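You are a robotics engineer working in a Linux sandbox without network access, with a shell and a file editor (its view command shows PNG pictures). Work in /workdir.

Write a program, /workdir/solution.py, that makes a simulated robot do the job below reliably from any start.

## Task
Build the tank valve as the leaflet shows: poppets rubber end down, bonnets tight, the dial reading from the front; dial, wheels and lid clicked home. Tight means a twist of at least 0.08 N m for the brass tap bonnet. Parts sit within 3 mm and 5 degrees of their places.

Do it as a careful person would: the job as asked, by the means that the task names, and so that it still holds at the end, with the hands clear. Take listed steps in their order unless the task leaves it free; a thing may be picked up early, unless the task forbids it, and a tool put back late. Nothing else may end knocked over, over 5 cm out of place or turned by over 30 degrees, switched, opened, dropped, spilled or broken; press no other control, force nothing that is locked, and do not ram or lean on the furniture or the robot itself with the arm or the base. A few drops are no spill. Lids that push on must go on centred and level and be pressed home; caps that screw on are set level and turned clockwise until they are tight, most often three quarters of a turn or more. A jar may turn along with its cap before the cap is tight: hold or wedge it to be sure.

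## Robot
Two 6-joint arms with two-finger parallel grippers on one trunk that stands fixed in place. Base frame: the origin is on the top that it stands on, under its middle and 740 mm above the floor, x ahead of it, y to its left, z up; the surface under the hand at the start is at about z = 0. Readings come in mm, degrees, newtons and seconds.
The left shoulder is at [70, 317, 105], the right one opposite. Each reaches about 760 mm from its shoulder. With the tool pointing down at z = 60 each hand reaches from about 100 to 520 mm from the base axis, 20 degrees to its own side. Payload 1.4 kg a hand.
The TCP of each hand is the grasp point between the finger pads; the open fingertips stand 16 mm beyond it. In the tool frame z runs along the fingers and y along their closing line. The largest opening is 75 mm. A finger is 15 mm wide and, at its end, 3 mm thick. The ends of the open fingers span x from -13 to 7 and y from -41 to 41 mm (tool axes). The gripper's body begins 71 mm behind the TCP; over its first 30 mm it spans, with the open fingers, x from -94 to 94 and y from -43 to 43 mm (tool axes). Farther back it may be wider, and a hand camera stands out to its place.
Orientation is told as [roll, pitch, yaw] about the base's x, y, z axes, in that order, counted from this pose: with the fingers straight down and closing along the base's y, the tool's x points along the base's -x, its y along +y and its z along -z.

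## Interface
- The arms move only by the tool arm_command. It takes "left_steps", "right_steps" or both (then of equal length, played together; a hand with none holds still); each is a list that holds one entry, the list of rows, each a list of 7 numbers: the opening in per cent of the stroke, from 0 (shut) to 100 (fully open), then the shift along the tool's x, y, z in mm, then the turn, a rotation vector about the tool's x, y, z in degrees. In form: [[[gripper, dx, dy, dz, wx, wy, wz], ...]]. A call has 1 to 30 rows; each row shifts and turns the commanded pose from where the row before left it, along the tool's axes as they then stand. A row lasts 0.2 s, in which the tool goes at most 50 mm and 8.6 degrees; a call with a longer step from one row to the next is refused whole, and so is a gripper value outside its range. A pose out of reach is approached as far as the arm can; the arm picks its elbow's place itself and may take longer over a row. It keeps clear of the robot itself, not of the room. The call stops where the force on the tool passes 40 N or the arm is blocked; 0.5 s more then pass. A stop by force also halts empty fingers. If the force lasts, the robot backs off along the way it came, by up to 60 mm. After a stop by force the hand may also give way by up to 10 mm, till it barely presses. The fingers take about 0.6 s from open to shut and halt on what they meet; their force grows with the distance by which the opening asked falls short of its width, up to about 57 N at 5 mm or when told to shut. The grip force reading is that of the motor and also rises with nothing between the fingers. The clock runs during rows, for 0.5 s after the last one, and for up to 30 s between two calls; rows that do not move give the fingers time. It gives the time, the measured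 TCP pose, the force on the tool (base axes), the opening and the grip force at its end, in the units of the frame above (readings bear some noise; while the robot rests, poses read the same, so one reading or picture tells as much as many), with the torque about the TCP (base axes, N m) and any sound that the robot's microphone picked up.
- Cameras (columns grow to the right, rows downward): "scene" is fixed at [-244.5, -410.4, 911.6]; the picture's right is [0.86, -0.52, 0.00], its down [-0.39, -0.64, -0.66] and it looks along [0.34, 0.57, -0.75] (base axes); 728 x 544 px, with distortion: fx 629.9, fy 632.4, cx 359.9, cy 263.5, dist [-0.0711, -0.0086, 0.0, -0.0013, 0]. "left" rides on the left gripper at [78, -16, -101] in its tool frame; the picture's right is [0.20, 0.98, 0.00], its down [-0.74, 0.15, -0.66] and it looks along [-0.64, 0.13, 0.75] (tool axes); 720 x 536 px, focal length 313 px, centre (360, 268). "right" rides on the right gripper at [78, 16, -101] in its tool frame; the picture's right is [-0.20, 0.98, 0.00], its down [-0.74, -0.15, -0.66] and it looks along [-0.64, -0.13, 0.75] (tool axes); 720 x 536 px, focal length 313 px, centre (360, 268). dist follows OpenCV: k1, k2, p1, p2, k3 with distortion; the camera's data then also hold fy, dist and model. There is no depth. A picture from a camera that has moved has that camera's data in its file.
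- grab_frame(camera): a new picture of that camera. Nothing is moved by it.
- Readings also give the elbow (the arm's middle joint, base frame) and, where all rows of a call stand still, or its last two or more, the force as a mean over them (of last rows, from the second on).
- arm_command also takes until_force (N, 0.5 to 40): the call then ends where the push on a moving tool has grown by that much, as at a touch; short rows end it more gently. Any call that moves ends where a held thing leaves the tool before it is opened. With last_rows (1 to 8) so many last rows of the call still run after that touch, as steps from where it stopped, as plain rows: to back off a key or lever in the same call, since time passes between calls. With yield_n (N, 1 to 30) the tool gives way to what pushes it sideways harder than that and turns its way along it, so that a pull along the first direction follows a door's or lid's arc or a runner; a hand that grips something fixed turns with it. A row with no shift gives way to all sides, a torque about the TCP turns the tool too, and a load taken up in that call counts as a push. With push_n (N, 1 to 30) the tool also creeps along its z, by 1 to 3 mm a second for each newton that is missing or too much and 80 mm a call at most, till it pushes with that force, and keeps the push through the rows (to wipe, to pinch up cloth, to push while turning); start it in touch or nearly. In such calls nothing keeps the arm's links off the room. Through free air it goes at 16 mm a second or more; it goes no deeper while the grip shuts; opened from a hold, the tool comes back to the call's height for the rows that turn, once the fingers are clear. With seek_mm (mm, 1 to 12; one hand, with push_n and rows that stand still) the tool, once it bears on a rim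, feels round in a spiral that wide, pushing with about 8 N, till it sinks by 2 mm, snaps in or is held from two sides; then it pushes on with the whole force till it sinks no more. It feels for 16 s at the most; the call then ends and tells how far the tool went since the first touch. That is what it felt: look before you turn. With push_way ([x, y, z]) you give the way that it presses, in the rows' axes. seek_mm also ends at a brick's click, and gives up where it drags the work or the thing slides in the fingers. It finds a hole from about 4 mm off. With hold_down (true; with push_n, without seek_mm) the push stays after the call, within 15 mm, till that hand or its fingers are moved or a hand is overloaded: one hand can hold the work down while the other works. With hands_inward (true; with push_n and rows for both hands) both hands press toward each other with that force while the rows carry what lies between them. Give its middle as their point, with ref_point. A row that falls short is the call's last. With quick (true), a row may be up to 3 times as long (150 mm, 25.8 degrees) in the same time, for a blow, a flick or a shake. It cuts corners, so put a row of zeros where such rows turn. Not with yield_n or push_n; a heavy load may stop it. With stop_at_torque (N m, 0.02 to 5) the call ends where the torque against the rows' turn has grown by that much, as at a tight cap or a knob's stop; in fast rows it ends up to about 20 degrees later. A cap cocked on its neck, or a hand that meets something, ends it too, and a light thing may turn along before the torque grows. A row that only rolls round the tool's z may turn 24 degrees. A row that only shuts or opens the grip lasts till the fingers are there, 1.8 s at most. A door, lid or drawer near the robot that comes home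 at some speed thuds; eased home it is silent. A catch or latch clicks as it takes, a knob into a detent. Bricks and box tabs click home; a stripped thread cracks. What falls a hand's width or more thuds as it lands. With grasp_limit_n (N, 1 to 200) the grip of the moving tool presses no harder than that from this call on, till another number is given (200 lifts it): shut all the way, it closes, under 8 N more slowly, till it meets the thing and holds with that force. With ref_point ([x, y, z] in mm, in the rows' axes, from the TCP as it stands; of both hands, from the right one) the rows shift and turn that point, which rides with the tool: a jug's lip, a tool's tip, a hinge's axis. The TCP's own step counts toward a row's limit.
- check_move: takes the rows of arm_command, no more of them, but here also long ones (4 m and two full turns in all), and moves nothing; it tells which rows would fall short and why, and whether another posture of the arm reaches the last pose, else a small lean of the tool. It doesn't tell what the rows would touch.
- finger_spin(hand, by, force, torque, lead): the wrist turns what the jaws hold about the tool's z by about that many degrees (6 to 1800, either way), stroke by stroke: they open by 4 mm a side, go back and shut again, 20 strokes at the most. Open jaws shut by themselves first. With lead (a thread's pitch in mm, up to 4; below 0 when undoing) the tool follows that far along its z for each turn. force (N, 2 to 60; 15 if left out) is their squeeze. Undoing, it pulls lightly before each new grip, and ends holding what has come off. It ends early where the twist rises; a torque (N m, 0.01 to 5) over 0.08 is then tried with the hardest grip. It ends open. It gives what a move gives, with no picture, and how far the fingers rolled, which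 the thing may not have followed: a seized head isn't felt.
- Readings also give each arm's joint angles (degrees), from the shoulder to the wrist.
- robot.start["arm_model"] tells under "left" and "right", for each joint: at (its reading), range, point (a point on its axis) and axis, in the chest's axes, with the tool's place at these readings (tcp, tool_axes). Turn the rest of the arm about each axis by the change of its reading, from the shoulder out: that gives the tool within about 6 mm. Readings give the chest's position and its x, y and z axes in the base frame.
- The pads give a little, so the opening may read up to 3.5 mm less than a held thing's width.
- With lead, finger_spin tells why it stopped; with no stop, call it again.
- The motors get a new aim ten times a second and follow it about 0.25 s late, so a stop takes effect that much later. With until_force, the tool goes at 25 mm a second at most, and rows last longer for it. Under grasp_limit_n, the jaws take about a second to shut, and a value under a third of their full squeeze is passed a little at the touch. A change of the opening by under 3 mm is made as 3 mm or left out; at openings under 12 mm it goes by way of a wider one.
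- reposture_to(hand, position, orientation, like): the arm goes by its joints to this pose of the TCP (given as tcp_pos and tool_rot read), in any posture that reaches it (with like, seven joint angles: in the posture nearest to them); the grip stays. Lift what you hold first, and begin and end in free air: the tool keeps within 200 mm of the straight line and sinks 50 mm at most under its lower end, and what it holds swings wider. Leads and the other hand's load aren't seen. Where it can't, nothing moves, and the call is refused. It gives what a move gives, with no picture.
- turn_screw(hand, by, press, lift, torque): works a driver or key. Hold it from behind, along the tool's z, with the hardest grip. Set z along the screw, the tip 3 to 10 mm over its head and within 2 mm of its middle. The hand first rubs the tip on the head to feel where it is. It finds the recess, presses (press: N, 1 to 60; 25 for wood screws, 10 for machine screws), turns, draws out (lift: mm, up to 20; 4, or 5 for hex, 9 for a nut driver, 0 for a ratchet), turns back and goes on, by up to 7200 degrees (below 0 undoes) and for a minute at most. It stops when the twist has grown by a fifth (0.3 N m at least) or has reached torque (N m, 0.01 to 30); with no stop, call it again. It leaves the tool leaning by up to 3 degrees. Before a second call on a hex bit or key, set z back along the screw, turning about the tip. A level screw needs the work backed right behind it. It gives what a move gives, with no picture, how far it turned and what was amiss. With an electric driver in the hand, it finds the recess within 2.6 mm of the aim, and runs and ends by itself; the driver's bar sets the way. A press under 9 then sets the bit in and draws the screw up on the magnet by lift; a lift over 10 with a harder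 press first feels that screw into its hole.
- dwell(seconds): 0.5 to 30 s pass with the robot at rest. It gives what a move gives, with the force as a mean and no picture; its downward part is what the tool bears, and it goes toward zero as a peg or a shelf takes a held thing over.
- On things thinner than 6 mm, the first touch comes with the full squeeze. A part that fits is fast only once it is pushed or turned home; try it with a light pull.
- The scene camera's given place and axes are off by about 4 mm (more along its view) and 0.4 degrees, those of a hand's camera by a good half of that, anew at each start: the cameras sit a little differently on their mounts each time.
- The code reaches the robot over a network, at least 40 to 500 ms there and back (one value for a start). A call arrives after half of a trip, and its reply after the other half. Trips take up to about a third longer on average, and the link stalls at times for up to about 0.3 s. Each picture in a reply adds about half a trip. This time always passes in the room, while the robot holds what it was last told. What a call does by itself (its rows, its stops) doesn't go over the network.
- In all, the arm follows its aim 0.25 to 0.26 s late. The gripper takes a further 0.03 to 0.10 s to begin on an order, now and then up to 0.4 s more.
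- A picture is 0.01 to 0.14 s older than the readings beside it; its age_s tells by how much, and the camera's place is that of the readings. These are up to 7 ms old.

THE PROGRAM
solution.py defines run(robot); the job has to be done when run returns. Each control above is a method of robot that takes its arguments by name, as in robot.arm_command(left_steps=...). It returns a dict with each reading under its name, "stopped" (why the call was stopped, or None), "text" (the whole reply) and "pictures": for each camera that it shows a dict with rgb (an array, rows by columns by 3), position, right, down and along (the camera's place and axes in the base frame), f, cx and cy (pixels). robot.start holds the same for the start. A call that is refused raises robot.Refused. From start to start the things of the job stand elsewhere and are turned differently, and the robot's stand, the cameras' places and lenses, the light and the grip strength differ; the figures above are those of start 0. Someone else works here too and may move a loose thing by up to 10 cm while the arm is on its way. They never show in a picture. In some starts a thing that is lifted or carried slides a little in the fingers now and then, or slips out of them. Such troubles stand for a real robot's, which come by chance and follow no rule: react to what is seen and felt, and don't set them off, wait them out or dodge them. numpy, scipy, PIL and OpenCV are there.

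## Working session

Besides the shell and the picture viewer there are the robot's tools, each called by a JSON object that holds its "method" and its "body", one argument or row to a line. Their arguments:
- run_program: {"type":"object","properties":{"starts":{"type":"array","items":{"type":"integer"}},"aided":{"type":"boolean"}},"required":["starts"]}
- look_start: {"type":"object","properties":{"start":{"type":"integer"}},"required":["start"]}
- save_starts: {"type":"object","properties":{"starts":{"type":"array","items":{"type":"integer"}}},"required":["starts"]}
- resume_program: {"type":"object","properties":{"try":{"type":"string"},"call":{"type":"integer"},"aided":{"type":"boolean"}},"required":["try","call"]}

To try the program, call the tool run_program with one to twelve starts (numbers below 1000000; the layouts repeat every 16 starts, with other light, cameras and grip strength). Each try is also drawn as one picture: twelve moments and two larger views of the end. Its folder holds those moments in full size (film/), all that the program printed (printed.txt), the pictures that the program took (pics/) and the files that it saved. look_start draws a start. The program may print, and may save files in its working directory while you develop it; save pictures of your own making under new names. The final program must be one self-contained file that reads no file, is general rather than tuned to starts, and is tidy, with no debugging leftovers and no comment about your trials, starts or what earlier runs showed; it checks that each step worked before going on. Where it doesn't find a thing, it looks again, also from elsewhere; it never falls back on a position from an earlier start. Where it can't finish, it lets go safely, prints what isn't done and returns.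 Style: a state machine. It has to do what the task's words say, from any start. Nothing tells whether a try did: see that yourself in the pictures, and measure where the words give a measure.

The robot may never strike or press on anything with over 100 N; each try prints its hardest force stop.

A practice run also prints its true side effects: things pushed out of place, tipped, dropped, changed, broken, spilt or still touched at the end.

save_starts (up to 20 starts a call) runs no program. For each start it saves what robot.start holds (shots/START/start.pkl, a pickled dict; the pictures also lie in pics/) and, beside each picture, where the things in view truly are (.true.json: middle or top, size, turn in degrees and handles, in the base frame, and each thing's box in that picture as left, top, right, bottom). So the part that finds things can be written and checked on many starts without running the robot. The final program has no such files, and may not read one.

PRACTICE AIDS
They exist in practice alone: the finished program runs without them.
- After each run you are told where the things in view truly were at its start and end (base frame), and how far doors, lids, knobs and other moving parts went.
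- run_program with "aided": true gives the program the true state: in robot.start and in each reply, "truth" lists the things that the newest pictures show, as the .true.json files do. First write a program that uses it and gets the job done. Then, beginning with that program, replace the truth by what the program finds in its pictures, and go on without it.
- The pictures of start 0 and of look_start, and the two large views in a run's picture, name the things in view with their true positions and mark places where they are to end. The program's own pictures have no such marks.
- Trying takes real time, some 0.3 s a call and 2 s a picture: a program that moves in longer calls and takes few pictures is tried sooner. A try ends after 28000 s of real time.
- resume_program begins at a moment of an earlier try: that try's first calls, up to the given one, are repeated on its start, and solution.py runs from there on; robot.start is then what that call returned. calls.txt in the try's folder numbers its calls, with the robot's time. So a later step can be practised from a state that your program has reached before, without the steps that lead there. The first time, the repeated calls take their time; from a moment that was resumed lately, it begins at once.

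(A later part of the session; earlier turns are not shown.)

```bash
cd /workdir && ls -la . src dev && wc -l src/*.py dev/*.py && cat src/a_geometry.py src/b_shapes.py
```

```text
.:
total 128
drwxr-xr-x 10 agent agent  4096 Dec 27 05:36 .
drwxr-xr-x 22 root  root   4096 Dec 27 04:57 ..
drwxr-xr-x  2 agent agent  4096 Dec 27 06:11 __pycache__
drwxr-xr-x  2 agent agent  4096 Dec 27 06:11 dev
drwxr-xr-x  2 agent agent  4096 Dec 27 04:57 pics
drwxr-xr-x 18 agent agent  4096 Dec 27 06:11 runs
drwxr-xr-x 24 agent agent  4096 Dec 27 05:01 shots
-rw-r--r--  1 agent agent 84492 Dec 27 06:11 solution.py
drwxr-xr-x  2 agent agent  4096 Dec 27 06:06 src
drwxr-xr-x  3 agent agent  4096 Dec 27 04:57 start0
drwxr-xr-x  2 agent agent  4096 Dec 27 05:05 v

dev:
total 1064
drwxr-xr-x  2 agent agent   4096 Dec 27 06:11 .
drwxr-xr-x 10 agent agent   4096 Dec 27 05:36 ..
-rw-r--r--  1 agent agent    972 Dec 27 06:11 aided.py
-rw-r--r--  1 agent agent   1450 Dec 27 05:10 ba0.pkl
-rw-r--r--  1 agent agent   2151 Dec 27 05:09 ba0.py
-rw-r--r--  1 agent agent   1651 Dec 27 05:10 ba1.pkl
-rw-r--r--  1 agent agent   1652 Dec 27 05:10 ba1.py
-rw-r--r--  1 agent agent   2187 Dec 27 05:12 ba2.pkl
-rw-r--r--  1 agent agent   1299 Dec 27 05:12 ba2.py
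-rw-r--r--  1 agent agent  41693 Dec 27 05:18 ba3.pkl
-rw-r--r--  1 agent agent   1520 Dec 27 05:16 ba3.py
-rw-r--r--  1 agent agent    618 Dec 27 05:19 ba4.pkl
-rw-r--r--  1 agent agent    755 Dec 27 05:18 ba4.py
-rw-r--r--  1 agent agent   1704 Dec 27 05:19 ba5.py
-rw-r--r--  1 agent agent 656000 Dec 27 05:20 ba6.pkl
-rw-r--r--  1 agent agent   1242 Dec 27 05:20 ba6.py
-rwxr-xr-x  1 agent agent    158 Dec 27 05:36 build.sh
-rw-r--r--  1 agent agent    558 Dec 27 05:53 c1.py
-rw-r--r--  1 agent agent   1224 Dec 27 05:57 c2.py
-rw-r--r--  1 agent agent    678 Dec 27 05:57 c3.py
-rw-r--r--  1 agent agent    375 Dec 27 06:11 c4.py
-rw-r--r--  1 agent agent    923 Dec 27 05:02 e1.py
-rw-r--r--  1 agent agent   2138 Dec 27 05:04 e2.py
-rw-r--r--  1 agent agent   1409 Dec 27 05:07 e3.py
-rw-r--r--  1 agent agent   1304 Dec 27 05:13 e4.py
-rw-r--r--  1 agent agent   1632 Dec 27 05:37 e5.py
-rw-r--r--  1 agent agent   2004 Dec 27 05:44 e6.py
-rw-r--r--  1 agent agent   2310 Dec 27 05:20 err1.py
-rw-r--r--  1 agent agent   3469 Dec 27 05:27 err2.py
-rw-r--r--  1 agent agent   2504 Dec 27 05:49 err3.py
-rw-r--r--  1 agent agent    626 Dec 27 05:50 err4.py
-rw-r--r--  1 agent agent    438 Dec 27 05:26 f1.py
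-rw-r--r--  1 agent agent   1463 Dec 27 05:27 f2.py
-rw-r--r--  1 agent agent    481 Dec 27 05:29 f3.pkl
-rw-r--r--  1 agent agent   2268 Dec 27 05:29 f3.py
-rw-r--r--  1 agent agent   1869 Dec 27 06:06 g1.py
-rw-r--r--  1 agent agent   2695 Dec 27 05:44 job0.py
-rw-r--r--  1 agent agent    349 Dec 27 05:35 k1.py
-rw-r--r--  1 agent agent    868 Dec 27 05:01 kin0.py
-rw-r--r--  1 agent agent    384 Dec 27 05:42 l1.py
-rw-r--r--  1 agent agent    659 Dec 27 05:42 l2.py
-rw-r--r--  1 agent agent    597 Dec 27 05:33 lag0.py
-rw-r--r--  1 agent agent    380 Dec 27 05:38 lag1.py
-rw-r--r--  1 agent agent    832 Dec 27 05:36 lay.py
-rw-r--r--  1 agent agent   4506 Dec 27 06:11 lib.py
-rwxr-xr-x  1 agent agent    896 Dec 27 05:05 mont.py
-rw-r--r--  1 agent agent   5337 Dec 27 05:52 p1.py
-rw-r--r--  1 agent agent 137774 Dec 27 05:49 p2.pkl
-rw-r--r--  1 agent agent   1979 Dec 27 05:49 p2.py
-rw-r--r--  1 agent agent   2609 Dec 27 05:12 shapefit.py
-rw-r--r--  1 agent agent   1383 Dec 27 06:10 show.py
-rw-r--r--  1 agent agent   1136 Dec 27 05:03 t1.py
-rw-r--r--  1 agent agent   5315 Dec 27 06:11 trace.py
-rw-r--r--  1 agent agent    825 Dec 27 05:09 vis0.py
-rw-r--r--  1 agent agent   2224 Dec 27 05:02 x_core.py
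-rw-r--r--  1 agent agent   2323 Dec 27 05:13 x_kin.py
-rw-r--r--  1 agent agent   4547 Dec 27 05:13 xl.py
-rw-r--r--  1 agent agent    905 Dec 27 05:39 z1.py
-rw-r--r--  1 agent agent    484 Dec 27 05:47 z2.py

src:
total 104
drwxr-xr-x  2 agent agent  4096 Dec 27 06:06 .
drwxr-xr-x 10 agent agent  4096 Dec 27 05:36 ..
-rw-r--r--  1 agent agent  3227 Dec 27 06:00 a_geometry.py
-rw-r--r--  1 agent agent  6335 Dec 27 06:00 b_shapes.py
-rw-r--r--  1 agent agent  9387 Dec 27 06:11 c_parts.py
-rw-r--r--  1 agent agent  9790 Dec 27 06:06 d_vision.py
-rw-r--r--  1 agent agent  6621 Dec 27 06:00 e_robot.py
-rw-r--r--  1 agent agent  9059 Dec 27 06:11 f_arm.py
-rw-r--r--  1 agent agent  8878 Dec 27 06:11 g_bench.py
-rw-r--r--  1 agent agent  8074 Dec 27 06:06 h_find.py
-rw-r--r--  1 agent agent  6263 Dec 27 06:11 i_plan.py
-rw-r--r--  1 agent agent 10571 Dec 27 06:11 k_job.py
   123 src/a_geometry.py
   149 src/b_shapes.py
   189 src/c_parts.py
   183 src/d_vision.py
   140 src/e_robot.py
   184 src/f_arm.py
   161 src/g_bench.py
   147 src/h_find.py
   121 src/i_plan.py
   222 src/k_job.py
    24 dev/aided.py
    29 dev/ba0.py
    26 dev/ba1.py
    15 dev/ba2.py
    20 dev/ba3.py
    12 dev/ba4.py
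    24 dev/ba5.py
    20 dev/ba6.py
    13 dev/c1.py
    23 dev/c2.py
    12 dev/c3.py
     5 dev/c4.py
    21 dev/e1.py
    40 dev/e2.py
    29 dev/e3.py
    23 dev/e4.py
    30 dev/e5.py
    34 dev/e6.py
    41 dev/err1.py
    54 dev/err2.py
    31 dev/err3.py
    11 dev/err4.py
     7 dev/f1.py
    23 dev/f2.py
    35 dev/f3.py
    28 dev/g1.py
    52 dev/job0.py
     8 dev/k1.py
    18 dev/kin0.py
     8 dev/l1.py
     7 dev/l2.py
    13 dev/lag0.py
     7 dev/lag1.py
     7 dev/lay.py
    71 dev/lib.py
    21 dev/mont.py
    66 dev/p1.py
    27 dev/p2.py
    39 dev/shapefit.py
    20 dev/show.py
    18 dev/t1.py
    78 dev/trace.py
    17 dev/vis0.py
    42 dev/x_core.py
    48 dev/x_kin.py
    90 dev/xl.py
    10 dev/z1.py
     9 dev/z2.py
  2925 total
import enum
import functools
import itertools
import math
from dataclasses import dataclass, field

import cv2
import numpy as np
from scipy.optimize import least_squares
from scipy.spatial import ConvexHull
from scipy.spatial.transform import Rotation

# --------------------------------------------------------------------------------------
# Frames. Lengths are in mm and angles in degrees; a pose is a 4 x 4 matrix.
# --------------------------------------------------------------------------------------

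UP = np.array([0.0, 0.0, 1.0])
DOWNWARD = np.diag([-1.0, 1.0, -1.0])       # the tool's axes with the fingers straight down
FINGERTIP = 16.0                            # how far the fingers reach beyond the TCP


def turn(vector):
    """The rotation matrix of a rotation vector."""
    return cv2.Rodrigues(np.radians(np.asarray(vector, float)))[0]


def turn_vector(matrix):
    return Rotation.from_matrix(matrix[:3, :3]).as_rotvec(degrees=True)


def rot_x(angle):
    c, s = math.cos(math.radians(angle)), math.sin(math.radians(angle))
    return np.array([[1, 0, 0], [0, c, -s], [0, s, c]])


def rot_y(angle):
    c, s = math.cos(math.radians(angle)), math.sin(math.radians(angle))
    return np.array([[c, 0, s], [0, 1, 0], [-s, 0, c]])


def rot_z(angle):
    c, s = math.cos(math.radians(angle)), math.sin(math.radians(angle))
    return np.array([[c, -s, 0], [s, c, 0], [0, 0, 1]])


def pose(place=(0, 0, 0), rotation=None):
    result = np.eye(4)
    result[:3, 3] = place
    if rotation is not None:
        result[:3, :3] = rotation
    return result


def flat(x, y, z=0.0, yaw=0.0):
    """An upright pose."""
    return pose((x, y, z), rot_z(yaw))


def inverse(frame):
    return pose(-frame[:3, :3].T @ frame[:3, 3], frame[:3, :3].T)


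def carry(frame, points):
    return np.asarray(points, float) @ frame[:3, :3].T + frame[:3, 3]


def from_step(step):
    """The pose of a shift and a rotation vector (six numbers)."""
    return pose(step[:3], turn(step[3:]))


def to_step(frame):
    return np.r_[frame[:3, 3], turn_vector(frame)]


def slack_about(frame, spreads):
    """The covariance of a step, given its six spreads along and about the axes of a frame."""
    rotation = frame[:3, :3]
    lever = np.radians(np.cross(frame[:3, 3], rotation.T).T)
    spread = np.block([[rotation, lever], [np.zeros((3, 3)), rotation]]) * spreads
    return spread @ spread.T


def shifted(frame, shift):
    moved = np.array(frame, float)
    moved[..., :3, 3] += shift
    return moved


def raised(frame, height):
    return shifted(frame, UP * height)


def heading(vector):
    return math.degrees(math.atan2(vector[1], vector[0]))


def yaw_of(frame):
    return heading(frame[:3, 0])


def wrap(angle, period=360.0):
    return (angle + period / 2) % period - period / 2


def norm(vector):
    return float(np.linalg.norm(vector))


def unit(vectors):
    vectors = np.asarray(vectors, float)
    return vectors / np.maximum(np.linalg.norm(vectors, axis=-1, keepdims=True), 1e-9)


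def angle_between(a, b):
    return math.degrees(math.acos(float(np.clip(unit(a) @ unit(b), -1, 1))))


def apart(a, b):
    """The horizontal distance between two poses."""
    return norm(a[:2, 3] - b[:2, 3])


# --------------------------------------------------------------------------------------
# Shapes: convex solids, and the edges of them that a camera sees.
# --------------------------------------------------------------------------------------

def ring(radius, z, x=0.0, y=0.0, corners=32, phase=0.0):
    angles = np.radians(phase) + np.arange(corners) * 2 * np.pi / corners
    return np.c_[x + radius * np.cos(angles), y + radius * np.sin(angles), np.full(corners, z)]


def circle(radius, z, x=0.0, y=0.0):
    return ring(radius, z, x, y, corners=96)


def fluted(radius, z, depth, phase=0.0):
    """The outline of a knob with twelve points."""
    inward = depth * np.abs(np.sin(np.arange(72) * np.pi / 6))
    return ring(1.0, 0.0, corners=72, phase=phase) * (radius - inward)[:, None] + UP * z


def rectangle(x0, x1, y0, y1, z):
    return np.array([(x0, y0, z), (x1, y0, z), (x1, y1, z), (x0, y1, z)], float)


def square(half, z):
    return rectangle(-half, half, -half, half, z)


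def closed(loop):
    return np.vstack([loop, loop[:1]])


class Solid:
    """The convex body between two rings of points; smooth ones are round.

    drawn names the edges that show in pictures, and says so if the body is transparent.
    """

    def __init__(self, low, high, smooth=False, drawn="low high sides"):
        self.low, self.high, self.smooth, self.drawn = low, high, smooth, drawn
        self.corners = np.vstack([low, high])
        faces = ConvexHull(self.corners).equations
        self.faces = faces[np.unique(faces.round(3) + 0.0, axis=0, return_index=True)[1]]

    def moved(self, frame):
        return Solid(carry(frame, self.low), carry(frame, self.high), self.smooth, self.drawn)

    def lines(self):
        """The edges that are the same from every side."""
        found = []
        for name, loop in (("low", self.low), ("high", self.high)):
            if name in self.drawn:
                found.append(closed(loop))
        if "sides" in self.drawn and not self.smooth:
            found += [np.array(pair) for pair in zip(self.low, self.high)]
        return found

    def contours(self, eye):
        """The two lines along which a round side turns away from the eye."""
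        if not self.smooth or "sides" not in self.drawn:
            return []
        along = np.roll(self.low, -1, 0) - np.roll(self.low, 1, 0)
        facing = np.sum(np.cross(along, self.high - self.low) * (eye - self.low), axis=1)
        found = []
        for i in np.flatnonzero(facing * np.roll(facing, -1) < 0):
            j = (i + 1) % len(facing)
            share = facing[i] / (facing[i] - facing[j])
            found.append(np.array([loop[i] + share * (loop[j] - loop[i])
                                   for loop in (self.low, self.high)]))
        return found

    def hides(self, points, eye, grow=-0.15):
        """Which points have this solid between them and the eye."""
        start = points @ self.faces[:, :3].T + self.faces[:, 3] - grow
        end = self.faces[:, :3] @ eye + self.faces[:, 3] - grow
        with np.errstate(divide="ignore", invalid="ignore"):
            share = start / (start - end)
        enter = np.where((start > 0) & (end <= 0), share, 0).max(axis=1)
        leave = np.where((start <= 0) & (end > 0), share, 1).min(axis=1)
        return (enter < leave) & ~((start > 0) & (end > 0)).any(axis=1)

    def distance(self, points):
        """A lower bound of the points' distances; below zero inside."""
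        return (points @ self.faces[:, :3].T + self.faces[:, 3]).max(axis=1)


def bar(radius, z0, z1, x=0.0, y=0.0, top=None, drawn="low high sides"):
    corners = 72 if radius > 30 else 40
    return Solid(ring(radius, z0, x, y, corners), ring(top or radius, z1, x, y, corners),
                 True, drawn)


def box(x0, x1, y0, y1, z0, z1, drawn="low high sides"):
    return Solid(rectangle(x0, x1, y0, y1, z0), rectangle(x0, x1, y0, y1, z1), False, drawn)


def dots_along(lines, gap):
    """Points about a gap apart on the polylines, and the lines' directions there."""
    points, directions = [np.zeros((0, 3))], [np.zeros((0, 3))]
    for line in lines:
        legs = np.diff(line, axis=0)
        ends = np.r_[0, np.cumsum(np.linalg.norm(legs, axis=1))]
        count = max(1, round(ends[-1] / gap))
        at = (np.arange(count) + 0.5) * ends[-1] / count
        leg = np.clip(np.searchsorted(ends, at) - 1, 0, len(legs) - 1)
        directions.append(unit(legs[leg]))
        points.append(line[leg] + directions[-1] * (at - ends[leg])[:, None])
    return np.vstack(points), np.vstack(directions)


class Shape:
    """Solids, with further lines on their faces (bores, chamfers, rims)."""

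    def __init__(self, solids, lines=()):
        self.solids = list(solids)
        self.marks = list(lines)
        self.lines = self.marks + [line for solid in self.solids for line in solid.lines()]
        self.corners = np.vstack([solid.corners for solid in self.solids])
        self.size = np.ptp(self.corners, axis=0)
        self.middle = self.corners.min(axis=0) + self.size / 2
        self.radius = float(np.linalg.norm(self.corners - self.middle, axis=1).max())

    def moved(self, frame):
        return Shape([solid.moved(frame) for solid in self.solids],
                     [carry(frame, line) for line in self.marks])

    def __add__(self, other):
        return Shape(self.solids + other.solids, self.marks + other.marks)

    def hides(self, points, eye, grow=-0.15):
        hidden = np.zeros(len(points), bool)
        for solid in self.solids:
            if "transparent" not in solid.drawn:
                hidden[~hidden] = solid.hides(points[~hidden], eye, grow)
        return hidden

    def edges(self, eye, gap):
        """Points on the edges that can be seen from the eye, and the edges' directions."""
        contours = [line for solid in self.solids for line in solid.contours(eye)]
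        points, directions = dots_along(self.lines + contours, gap)
        seen = ~self.hides(points + 0.3 * unit(eye - points), eye)
        return points[seen], directions[seen]

    def box_distance(self, points):
        return np.linalg.norm(np.maximum(np.abs(points - self.middle) - self.size / 2, 0), axis=1)

    def distance(self, points):
        return np.min([solid.distance(points) for solid in self.solids], axis=0)
```

```bash
cd /workdir && cat src/c_parts.py
```

```text
# --------------------------------------------------------------------------------------
# The valve and its parts. A part's frame has its origin under its middle as it stands.
# The valve's x points from its front to its back, its y to the left.
# --------------------------------------------------------------------------------------

TANK_TOP, WELL_TOP, TAP_TOP, HOUSING_HEIGHT = 40.0, 73.0, 77.0, 76.0
WELL = (-22.0, 0.0)
LEFT_TAP, RIGHT_TAP = (14.0, 27.0), (14.0, -27.0)
WALL_MIDDLE = 66.7      # of the housing, from its centre
POPPET_HOLES, POPPET_HOLE_FLOOR = (-20.0, 20.0), 10.0


@dataclass(eq=False)
class Grip:
    spot: np.ndarray    # the tool's axes at the middle of the pinch, in the part's frame
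    bite: float         # how far the fingertips reach beyond the spot
    width: float
    cost: float

    @property
    def tool(self):
        return self.spot @ pose((0, 0, self.bite - FINGERTIP))


def pinches(spot, width, yaws, bites=(4.0,), lean=60, cost=0.0):
    """Grips with a level closing line, turned about the part's z and tilted about that line."""
    return [Grip(pose(spot, rot_z(yaw) @ rot_y(tilt) @ DOWNWARD), bite, width,
                 cost + 3 * rank + min(abs(tilt), 60) ** 2 / 400)
            for yaw in yaws for tilt in np.arange(-lean, lean + 1, 7.5) for rank, bite in enumerate(bites)]


def on_side(radius, length):
    return pose((0, 0, radius), rot_y(90)) @ pose((0, 0, -length / 2))


def upside_down(height):
    return pose((0, 0, height), rot_y(180))


@dataclass(eq=False)
class Kind:
    name: str
    shape: Shape
    period: float = 360.0       # its outline repeats after this turn about its z; 0 if it is round
    grips: list = field(default_factory=list)
    tumbles: tuple = ()         # how else than upright it can lie on the bench
    squeeze: float = 30.0


@dataclass(eq=False)
class Thing:
    kind: Kind
    pose: np.ndarray
    seated: bool = False

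    @property
    def middle(self):
        return carry(self.pose, self.kind.shape.middle)


VALVE = Kind("valve", Shape(
    [bar(100.6, 1.7, 19.6, drawn="low high"), bar(100.5, 19.6, 36.75, top=95.9, drawn="high"),
     box(-50, 50, -50, 50, TANK_TOP, 44.8, drawn="low high"),
     Solid(square(50, 44.8), square(47.5, 48), drawn="high"),
     bar(44, 48, 61), bar(16.9, 61, WELL_TOP, *WELL)]
    + [bar(12.4, 61, TAP_TOP, *tap) for tap in (LEFT_TAP, RIGHT_TAP)]
    + [box(25, 42, y - 6, y + 6, 63, 75, drawn="") for _, y in (LEFT_TAP, RIGHT_TAP)]
    + [bar(4.1, 48, 51.2, x, y, drawn="high") for x in (-39, 39) for y in (-39, 39)],
    [closed(circle(10.1, WELL_TOP, *WELL))]
    + [closed(circle(8.1, TAP_TOP, *tap)) for tap in (LEFT_TAP, RIGHT_TAP)]))

LEAFLET = Kind("leaflet", Shape(
    [Solid(rectangle(-96, 96, -210, 210, 0), rectangle(38, 40, -210, 210, 265), drawn="")],
    [closed(np.array([(-96, -210, 0), (-96, 210, 0), (38, 210, 265), (38, -210, 265)], float))]
    + [np.array([(-96, y, 0), (96, y, 0)], float) for y in (-210, 210)]))

BLOCK = Kind("drilled block", Shape(
    [box(-39.8, 39.8, -25.85, 25.85, 0.2, 21.85)], [closed(circle(7, 21.85, x)) for x in POPPET_HOLES]), 180)

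POPPET = Kind("poppet", Shape(
    [bar(5.85, 0.5, 2, drawn="low"), bar(5.9, 2, 26.75), bar(5.9, 26.75, 27.65, top=5, drawn="high")]),
    0, pinches((0, 0, 22), 12, range(0, 360, 15), (4, 0), 120), (on_side(6, 28),), 20)

BONNET = Kind("bonnet", Shape(
    [bar(7.8, 0.7, 6.65, drawn="low sides"),
     Solid(ring(12.6, 6.65, corners=6, phase=30), ring(12.6, 18.2, corners=6, phase=30)),
     bar(10.1, 18.2, 21, drawn="high"), bar(4.6, 21, 30.6, drawn="low sides"), bar(4.6, 30.6, 31.7, top=3.8, drawn="high")]),
    60, pinches((0, 0, 13.5), 22, range(30, 360, 60)) + pinches((0, 0, 13), 25, (0, 180), (4, 1), 120, 10),
    (on_side(11, 32),))

ROTOR = Kind("rotor", Shape([bar(9.95, 1.3, 19.7)], [closed(circle(2.85, 19.7))]),
             0, pinches((0, 0, 15), 20, range(0, 360, 15), (4, 1), 150), (on_side(10, 20), upside_down(20)), 20)

DIAL = Kind("dial", Shape(
    [bar(17.7, 0, 13.4, drawn="low sides"), bar(17.7, 13.4, 14.9, top=16.2, drawn="high")]),
    0, pinches((0, 0, 9), 36, range(0, 360, 15), (4, 1), 150), (on_side(18, 15), upside_down(15)))

WHEEL_SHAPE = Shape([bar(15.7, 6, 15.9, drawn=""), bar(8, 0, 6, drawn="")],
                    [closed(fluted(17, z, 1.2)) for z in (6, 14.5)])
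RED_WHEEL, GREEN_WHEEL = (
    Kind(colour + " wheel", WHEEL_SHAPE, 30, pinches((0, 0, 11), 33, range(0, 360, 15), (4, 1), 150),
         (on_side(16.5, 22), upside_down(16))) for colour in ("red", "green"))


def housing_shape(outer=68.3, inner=65.3, top=75.3, floor=2.7, hole=50.6, slot=15.65, sill=37.3):
    solids = []
    for frame in (flat(0, 0), flat(0, 0, 0, 180)):
        solids += [solid.moved(frame) for solid in (
            box(inner, outer, -outer, outer, 0, top, ""), box(-slot, slot, inner, outer, 0, sill, ""),
            box(-outer, -slot, inner, outer, 0, top, ""), box(slot, outer, inner, outer, 0, top, ""),
            box(hole, inner, -inner, inner, 0, floor, ""), box(-inner, inner, hole, inner, 0, floor, ""))]
    lines = [closed(square(*loop)) for loop in ((outer, 0), (inner, floor), (hole, floor), (hole, 0))]
    for half, bottom in ((outer, 0), (inner, floor)):
        rim = [(-half, top), (-slot, top), (-slot, sill), (slot, sill), (slot, top), (half, top)]
        for side in (-half, half):
            lines += [np.array([(x, side, z) for x, z in leg]) for leg in zip(rim, rim[1:])]
            lines += [np.array([(side, -half, top), (side, half, top)])]
            lines += [np.array([(x, side, bottom), (x, side, top)]) for x in (-half, half)]
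    return Shape(solids, lines)


HOUSING = Kind("housing", housing_shape(), 180, [
    grip for side in (-WALL_MIDDLE, WALL_MIDDLE) for grip in
    pinches((side, 0, 60), 3, (90, 270), (8,))
    + pinches((-38, side, 60), 3, (0, 180), (8,), cost=4) + pinches((38, side, 60), 3, (0, 180), (8,), cost=4)],
    squeeze=57)


def stub_shape(faces=(-16.25, -13, -9.5, -6.2), half=19.9, web=15, top=37.7, end=15.25):
    """A plate with a groove round it, and a tube that points along x."""
    axis = pose((0, 0, 20), rot_y(90))
    solids = [box(*faces[:2], -half, half, 0, top, ""), box(*faces[1:3], -web, web, 4, top, ""),
              box(*faces[2:], -half, half, 0, top, ""), bar(12.8, faces[3], end, drawn="high sides").moved(axis)]
    side = [(faces[0], half), (faces[1], half), (faces[1], web), (faces[2], web), (faces[2], half), (faces[3], half)]
    rim = closed(np.array([(x, y, top) for x, y in side] + [(x, -y, top) for x, y in side[::-1]]))
    lines = [rim[i:i + 2] for i in range(len(rim) - 1)]
    lines += [np.array([(x, y, 0), (x, y, top)]) for x in faces for y in (-half, half)]
    lines += [np.array([(x, -half, 0), (x, half, 0)]) for x in faces[::3]]
    return Shape(solids, lines + [carry(axis, closed(circle(9.7, x))) for x in (faces[0], end)])


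STUB = Kind("hose stub", stub_shape(), 360,
            pinches((-11.2, 0, 31.5), 40, (0, 180), lean=120) + pinches((-0.5, 0, 30), 31.5, (90, 270), (5,), cost=3)
            + pinches((4, 0, 20), 26, (0, 180), (5,), 120, 5),
            (pose((0, 0, 16.25), rot_y(-90)) @ pose((0, 0, -19)),))

LID = Kind("lid", Shape(
    [box(-68.2, 68.2, -68.2, 68.2, 6, 10.4, "high transparent"), box(-64, 64, -64, 64, 0, 6, "transparent"),
     bar(18.1, 9, 26.9, drawn="")]
    + [box(63.3, 68, -68, 68, 9, 10.3, "").moved(flat(0, 0, 0, yaw)) for yaw in range(0, 360, 90)],
    [closed(line) for line in (square(63.05, 10.4), fluted(19, 9.3, 0.75, 15), fluted(19, 24.85, 0.75, 15),
                               fluted(17, 27, 0.75, 15))]),
    90, pinches((0, 0, 20), 37, range(0, 360, 30), (5, 2)), squeeze=57)


@dataclass(eq=False)
class Step:
    """One part's way into its place. Heights are those of the part's origin over the bench."""
    title: str
    kind: Kind
    place: tuple        # in the valve's frame
    clear: float        # from this height it goes straight down
    mouth: float        # here it meets what it goes into
    release: float      # down to here the fingers lead it
    home: float
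    yaws: tuple = tuple(range(0, 360, 15))
    base: Kind = VALVE  # what it is lined up with
    press: float = 0.0  # the force that clicks it home

    def seat(self, base, height, yaw=0.0):
        """A pose straight over the place, given the pose of the base."""
        return base @ flat(*self.place, height - TANK_TOP * (self.base is HOUSING), yaw)


HOUSING_TOP = TANK_TOP + HOUSING_HEIGHT
SIDES = (("left", LEFT_TAP, 1), ("right", RIGHT_TAP, -1))
LEAFLET_STEPS = (
    [Step(name + " poppet", POPPET, tap, 100, TAP_TOP, 62, 62) for name, tap, _ in SIDES]
    + [Step(name + " bonnet", BONNET, tap, 110, 90, TAP_TOP, 70.5) for name, tap, _ in SIDES]
    + [Step("rotor", ROTOR, WELL, 103, WELL_TOP, 65, 53),
       Step("dial", DIAL, WELL, 104, WELL_TOP, 68, 68, (0,), press=30),
       Step("red wheel", RED_WHEEL, LEFT_TAP, 120, 102, 94, 94, press=30),
       Step("green wheel", GREEN_WHEEL, RIGHT_TAP, 120, 102, 94, 94, press=30),
       Step("housing", HOUSING, (0, 0), 122, 48, TANK_TOP, TANK_TOP, (0, 180))]
    + [Step(name + " hose stub", STUB, (0, sign * (WALL_MIDDLE + 11.25)), 128, HOUSING_TOP, 92, 78,
            (90 * sign,), HOUSING) for name, _, sign in SIDES]
    + [Step("lid", LID, (0, 0), 130, HOUSING_TOP, 110, 110, (0, 90, 180, 270), HOUSING, 30)])
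```

```bash
cd /workdir && cat src/d_vision.py src/e_robot.py
```

```text
# --------------------------------------------------------------------------------------
# Pictures, and fitting a shape's edges to them.
# --------------------------------------------------------------------------------------

class View:
    """A picture with its lens, the camera's pose, and the things that block the sight."""

    def __init__(self, picture):
        self.rgb = np.asarray(picture["rgb"])
        self.image = cv2.GaussianBlur(self.rgb.astype(np.float32), (0, 0), 0.6)
        self.focal = np.array([picture["f"], picture.get("fy", picture["f"])], float)
        self.centre = np.array([picture["cx"], picture["cy"]], float)
        self.bend = np.asarray(picture.get("dist", np.zeros(5)), float)
        left, _, right = np.linalg.svd(np.c_[picture["right"], picture["down"], picture["along"]])
        self.camera = pose(picture["position"], left @ right)
        self.joints = None      # of the arm that took it
        self.hand = []          # what blocks the sight: (shape, pose in the camera's frame, margin)
        self.screens = []       # the same for things on the bench
        self.maps = {}

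    def pixels(self, points):
        """Where points given in the camera's frame fall."""
        plane = points[..., :2] / np.maximum(points[..., 2:], 1.0)
        if self.bend.any():
            k1, k2, p1, p2, k3 = self.bend
            x, y = plane[..., 0], plane[..., 1]
            r2 = np.minimum(x * x + y * y, 1.5)
            gain = 1 + r2 * (k1 + r2 * (k2 + r2 * k3))
            plane = np.stack([x * gain + 2 * p1 * x * y + p2 * (r2 + 2 * x * x),
                              y * gain + p1 * (r2 + 2 * y * y) + 2 * p2 * x * y], axis=-1)
        return plane * self.focal + self.centre

    def project(self, points):
        return self.pixels(carry(inverse(self.camera), points))

    def rays(self, pixels):
        matrix = np.array([[self.focal[0], 0, self.centre[0]],
                           [0, self.focal[1], self.centre[1]], [0, 0, 1]])
        plane = cv2.undistortPoints(np.reshape(pixels, (-1, 1, 2)).astype(float), matrix, self.bend)
        return np.c_[plane[:, 0], np.ones(len(plane))] @ self.camera[:3, :3].T

    def on_level(self, pixels, height):
        """Where the pixels' rays meet the level plane at a height."""
        rays, eye = self.rays(pixels), self.camera[:3, 3]
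        return eye + rays * (height - eye[2]) / np.minimum(rays[:, 2:], -1e-3)

    def inside(self, pixels, border=3):
        size = np.array(self.rgb.shape[1::-1])
        return ((pixels >= border) & (pixels <= size - 1 - border)).all(axis=-1)

    def shows(self, points):
        """Which points, given in the camera's frame, are in the picture and not blocked."""
        clear = self.inside(self.pixels(points)) & (points[:, 2] > 20)
        for shape, frame, margin in self.hand + self.screens:
            local = inverse(frame)
            clear[clear] = ~shape.hides(carry(local, points[clear]), local[:3, 3], margin)
        return clear

    def sample(self, pixels, image=None):
        image = self.image if image is None else image
        grid = pixels.reshape(len(pixels), -1, 2).astype(np.float32)
        values = cv2.remap(image, grid, None, cv2.INTER_LINEAR, borderMode=cv2.BORDER_REPLICATE)
        return values.reshape(pixels.shape[:-1] + image.shape[2:])

    def outline(self, shape, placed, gap=3.0):
        """The edge points of a shape (placed in the camera's frame), their pixels and normals."""
        eye = inverse(placed)[:3, 3]
        scale = norm(eye - shape.middle) / self.focal[0]
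        points, directions = shape.edges(eye, gap * scale)
        seen = self.shows(carry(placed, points))
        points, directions = points[seen], directions[seen]
        pixels = self.pixels(carry(placed, points))
        along = self.pixels(carry(placed, points + 0.1 * scale * directions)) - pixels
        keep = np.linalg.norm(along, axis=1) > 0.03
        return points[keep], pixels[keep], unit(along[keep]) @ np.array([[0, 1], [-1, 0]])

    def nearest_edges(self, pixels, normals, reach):
        """How far along each normal the likeliest edge lies, and its contrast."""
        offsets = np.arange(-reach - 1.5, reach + 1.6, 0.5)
        sideways = normals @ np.array([[0, 1], [-1, 0]])
        grid = (pixels[:, None, None] + offsets[:, None, None] * normals[:, None, None]
                + np.array([-1.4, 0, 1.4])[:, None] * sideways[:, None, None])
        profile = self.sample(grid).mean(axis=2)
        slope = np.linalg.norm(profile[:, 2:] - profile[:, :-2], axis=2)
        contrast = slope / np.sqrt(profile[:, 1:-1].mean(axis=2) + 15)
        before, here, after = slope[:, :-2], slope[:, 1:-1], slope[:, 2:]
        offsets, contrast = offsets[2:-2], contrast[:, 1:-1]
        merit = np.where((here >= before) & (here > after), contrast, 0)
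        merit = np.minimum(merit, 3.0) * np.exp(-0.5 * (offsets / (0.7 * reach)) ** 2)
        best = (np.arange(len(pixels)), merit.argmax(axis=1))
        bend = np.minimum(before[best] - 2 * here[best] + after[best], -1e-6)
        fine = np.clip(0.25 * (before[best] - after[best]) / bend, -0.25, 0.25)
        return offsets[best[1]] + fine, np.where(merit[best] > 0, contrast[best], 0)


@dataclass
class Fit:
    pose: np.ndarray
    quality: float              # share of the outline that has an edge on it
    points: int
    information: np.ndarray     # about a step in the shape's own frame, from the edges alone


def fit_shape(shape, start, sights, slack, reaches=(8, 5, 3, 2, 1.5), gap=3.0):
    """Move a shape from a first pose until its edges lie on those in the pictures.

    sights: pairs of a view and its camera's pose. slack: how far the pose may be expected
    to be from the first one, as six numbers in the shape's frame or as their covariance.
    """
    slack = np.asarray(slack, float)
    prior = np.diag(slack ** -2.0) if slack.ndim == 1 else np.linalg.inv(slack)
    current = start
    for reach in reaches:
        slopes, misses, contrasts = [], [], []
        for view, camera in sights:
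            placed = inverse(camera) @ current
            points, pixels, normals = view.outline(shape, placed, gap)
            if len(points) < 4:
                continue
            miss, contrast = view.nearest_edges(pixels, normals, reach)
            slopes.append(np.stack([
                np.sum((view.pixels(carry(placed @ from_step(step), points)) - pixels) * normals, 1)
                for step in 0.01 * np.eye(6)], axis=1) / 0.01)
            misses.append(miss)
            contrasts.append(contrast)
        if sum(map(len, misses)) < 12:
            return Fit(start, 0.0, 0, np.zeros((6, 6)))
        slope, miss, contrast = np.vstack(slopes), np.concatenate(misses), np.concatenate(contrasts)
        trust = np.clip((contrast - 0.2) / 0.8, 0, 1) / 0.9 ** 2
        step, away = np.zeros(6), to_step(inverse(start) @ current)
        for width in np.linspace(1.0, 0.3, 6) * reach:
            weight = trust / (1 + ((miss - slope @ step) / width) ** 2) ** 2
            information = slope.T @ (slope * weight[:, None])
            step = np.linalg.solve(information + prior, slope.T @ (weight * miss) - prior @ away)
        current = current @ from_step(step)
    on_edge = np.clip((contrast - 0.2) / 0.4, 0, 1) * np.exp(-0.5 * ((miss - slope @ step) / 0.8) ** 2)
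    return Fit(current, float(on_edge.mean()), len(miss), information)


def edge_maps(view, spread):
    """For eight directions of the normal: how clear an edge lies near each pixel."""
    if spread not in view.maps:
        image = cv2.GaussianBlur(view.image, (0, 0), 0.7)
        scale = 1 / np.sqrt(image.mean(axis=2) + 15)
        dx, dy = (cv2.Sobel(image, cv2.CV_32F, *order, scale=0.125) for order in ((1, 0), (0, 1)))
        xx, xy, yy = (np.sum(a * b, axis=2) * scale ** 2 for a, b in ((dx, dx), (dx, dy), (dy, dy)))
        strength = np.clip((np.sqrt(xx + yy) - 0.12) / 0.6, 0, 1)
        kernel = cv2.getStructuringElement(cv2.MORPH_ELLIPSE, (2 * spread + 1,) * 2)
        maps = []
        for angle in np.arange(8) * np.pi / 8:
            c, s = math.cos(angle), math.sin(angle)
            share = (c * c * xx + 2 * c * s * xy + s * s * yy) / (xx + yy + 1e-9)
            plain = cv2.dilate((strength * share ** 3).astype(np.float32), kernel)
            maps.append(cv2.GaussianBlur(plain, (0, 0), 0.5 * spread + 0.3))
        view.maps[spread] = np.array(maps)
    return view.maps[spread]


def search_shape(view, shape, poses, shifts, keep=3, spread=2):
    """Try a shape at the poses, each with every shift, and return the best few as (score, pose)."""
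    maps, to_camera, found = edge_maps(view, spread), inverse(view.camera), []
    height, width = maps.shape[1:]
    moves = shifts @ to_camera[:3, :3].T
    for start in poses:
        points, _, normals = view.outline(shape, to_camera @ start, gap=5.0)
        if len(points) < 10:
            continue
        thin = slice(None, None, 1 + len(points) // 200)
        points, normals = points[thin], normals[thin]
        bins = np.round(np.arctan2(normals[:, 1], normals[:, 0]) * 8 / np.pi).astype(int) % 8
        pixels = np.round(view.pixels(carry(to_camera @ start, points) + moves[:, None])).astype(int)
        scores = maps[bins, np.clip(pixels[..., 1], 0, height - 1),
                      np.clip(pixels[..., 0], 0, width - 1)].mean(axis=1)
        found.append((float(scores.max()), shifted(start, shifts[scores.argmax()])))
    return sorted(found, key=lambda item: -item[0])[:keep]


def level_shifts(reach, step, heights=(0.0,)):
    span = np.arange(-(reach // step), reach // step + 1) * step
    return np.array([(x, y, z) for x in span for y in span for z in heights
                     if math.hypot(x, y) <= reach + 1e-6], float)


# --------------------------------------------------------------------------------------
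# The robot's build. side is +1 for the right arm and -1 for the left one. Joint angles are
# rows of six; most functions take many rows at once.
# --------------------------------------------------------------------------------------

JOINT_LOW = np.array([-148.0, -88, 2, -88, 2, -118])
JOINT_HIGH = np.array([173.0, 118, 175, 88, 178, 118])
HOME = np.array([0.0, 25, 73, 82, 90, 0])
UPPER_ARM, FOREARM, FOREARM_RISE, WRIST_LINK = 264.0, 245.0, 60.0, 74.0
SHOULDER = np.array([20.0, 0.0, 105.0])
WRIST_TO_TOOL = pose(rotation=rot_y(90)) @ pose((44.0, 0.0, 166.3))
STROKE = 75.0

# Sections of a finger: z in the tool's frame, x of its back edge, and its thickness.
FINGER = np.array([(16, -7, 3), (-12, -28, 8), (-35, -52, 17), (-55, -75, 25.5), (-71, -92, 26)])
FINGER_FRONT = 6.5
# The edges of the right hand's shut fingers that its camera sees: outer outline, inner back edge.
FINGER_EDGES = {
    -1: ([(6.28, -2.64, 13.12), (6.31, -6.54, -11.27), (6.37, -22.6, -50.12), (5.44, -23.43, -68.53)],
         [(-6.78, 0.66, 14.82), (-50.16, -2.11, -33.59)]),
    1: ([(5.59, 3.99, 12.46), (6.43, 8.01, -13.4), (6.26, 25.44, -54.92), (6.3, 25.35, -62.9)],
        [(1.79, -0.97, 11.15), (-65.59, 3.54, -44.4)])}


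def hinges(axis, angles):
    """Poses that turn about one of the axes."""
    angles = np.radians(angles)
    frames = np.tile(np.eye(4), (len(angles), 1, 1))
    i, j = (axis + 1) % 3, (axis + 2) % 3
    frames[:, i, i] = frames[:, j, j] = np.cos(angles)
    frames[:, j, i] = np.sin(angles)
    frames[:, i, j] = -frames[:, j, i]
    return frames


def foot(side):
    return pose((60.0, -300.0 * side, 0.0))


def links(side, joints):
    """The poses of upper arm, forearm, wrist link, roll motor and tool."""
    q = np.atleast_2d(joints).T
    upper = foot(side) @ hinges(2, side * q[0]) @ pose(SHOULDER) @ hinges(1, q[1])
    fore = upper @ pose((0, 0, UPPER_ARM)) @ hinges(1, q[2] - 90)
    wrist = fore @ pose((FOREARM, 0, FOREARM_RISE)) @ hinges(1, q[3])
    motor = wrist @ pose((WRIST_LINK, 0, 0)) @ hinges(2, side * (90 - q[4]))
    return upper, fore, wrist, motor, motor @ hinges(0, side * q[5]) @ WRIST_TO_TOOL


def solve_joints(side, tools):
    """The joint angles that give the tool's poses; NaN where the arm is too short."""
    wrist = inverse(foot(side)) @ np.reshape(tools, (-1, 4, 4)) @ inverse(WRIST_TO_TOOL)
    swing = np.degrees(np.arctan2(wrist[:, 1, 3], wrist[:, 0, 3]))
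    m = pose(-SHOULDER) @ hinges(2, -swing) @ wrist
    pitch = np.arctan2(-m[:, 2, 0], m[:, 0, 0])
    out, up = m[:, 0, 3] - WRIST_LINK * np.cos(pitch), m[:, 2, 3] + WRIST_LINK * np.sin(pitch)
    span, lower = np.hypot(out, up), math.hypot(FOREARM, FOREARM_RISE)
    with np.errstate(invalid="ignore"):
        lean = np.arctan2(out, up) - np.arccos((UPPER_ARM ** 2 + span ** 2 - lower ** 2)
                                               / (2 * UPPER_ARM * span))
        bend = math.atan2(FOREARM_RISE, FOREARM) + np.arccos(
            (span ** 2 - UPPER_ARM ** 2 - lower ** 2) / (2 * UPPER_ARM * lower))
    sway, roll = np.arcsin(np.clip(m[:, 1, 0], -1, 1)), np.arctan2(-m[:, 1, 2], m[:, 1, 1])
    return np.c_[side * swing, np.degrees(np.c_[lean, bend, pitch + np.pi / 2 - lean - bend,
                                                np.pi / 2 - side * sway, side * roll])]


def sag(joints):
    """By how much the joints give under the arm's weight, beyond what their motors tell."""
    q = np.radians(np.atleast_2d(joints).T)
    pitch, none = q[1] + q[2] + q[3] - np.pi / 2, np.zeros_like(q[0])
    return np.c_[none, 0.3 * np.sin(q[1]), none, 0.56 * np.cos(pitch),
                 0.53 * np.sin(pitch) * np.cos(q[4]), none]


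def joint_room(joints):
    """How far the joints are from their nearest limit."""
    return np.nan_to_num(np.minimum(joints - JOINT_LOW, JOINT_HIGH - joints).min(axis=-1), nan=-90)


def camera_mount(side):
    along, right = unit([-0.6435, -0.1325 * side, 0.754]), np.array([-0.2035 * side, 0.979, 0])
    right = unit(right - along * (along @ right))
    return pose((78, 16 * side, -101), np.c_[right, np.cross(along, right), along])


def finger_edges(side, width):
    lines = [(np.array(line) + (0, sign * width / 2, 0)) * (1, side, 1)
             for sign, pair in FINGER_EDGES.items() for line in pair]
    legs = [line[i:i + 2] for line in lines for i in range(len(line) - 1)]
    return Shape([box(-1, 1, -1, 1, -21, -20, drawn="")], legs)


@functools.lru_cache(maxsize=None)
def gripper_shape(width):
    """What the gripper hides from its camera."""
    solids = [box(-92, 12, -66, 66, -101, -71)]
    for sign in (-1, 1):
        cuts = [rectangle(back, FINGER_FRONT, sign * width / 2, sign * (width / 2 + thickness), z)
                for z, back, thickness in FINGER]
        solids += [Solid(*pair) for pair in zip(cuts, cuts[1:])]
    return Shape(solids)


@functools.lru_cache(maxsize=None)
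def gripper_balls(side, width):
    """Balls (x, y, z, radius) that fill the gripper, in the tool's frame."""
    balls = []
    for z in (14.5, 8, 1, -7, -15, -25, -37, -52, -66):
        back, thickness = (np.interp(-z, -FINGER[:, 0], FINGER[:, k]) for k in (1, 2))
        radius = thickness / 2
        count = math.ceil((FINGER_FRONT - back - thickness) / max(5, 1.3 * radius)) + 1
        balls += [(x, sign * (width / 2 + radius), z, radius) for sign in (-1, 1)
                  for x in np.linspace(back + radius, FINGER_FRONT - radius, count)]
    balls += [(x, y, -86, 16) for x in (-78, -55, -30, -6) for y in (-30, 0, 30)]
    balls += [(-44, 0, z, 33) for z in (-115, -145, -170)]
    balls += [(x, 0.2 * x * side, -109, 6) for x in (0, 15, 30, 45, 60)]
    cube = [(x, y, z) for x in (-6, 6) for y in (-6, 6) for z in (-18, -6)]
    balls += [(*point, 8) for point in carry(camera_mount(side), cube)]
    return np.array(balls, float)


LINK_BALLS = [np.array(balls, float) for balls in (
    [(0, 0, z, 45) for z in range(0, 265, 53)],
    [(x, 0, FOREARM_RISE, 38) for x in range(20, 246, 45)],
    [(35, 0, 0, 36), (WRIST_LINK, 0, 68, 42)],
    [(0, 0, 0, 36)])]
FOOT_BALLS = np.array([(0, 0, 15, 55), (10, 0, 75, 55)], float)


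def carry_balls(frame, balls):
    return np.c_[carry(frame, balls[:, :3]), balls[:, 3]]


def place_balls(frames, balls):
    """The balls carried by each of the frames: an array of frames by balls by four."""
    centres = balls[:, :3] @ frames[:, :3, :3].transpose(0, 2, 1) + frames[:, None, :3, 3]
    return np.concatenate([centres, np.broadcast_to(balls[:, 3:], centres.shape[:2] + (1,))], axis=2)
```

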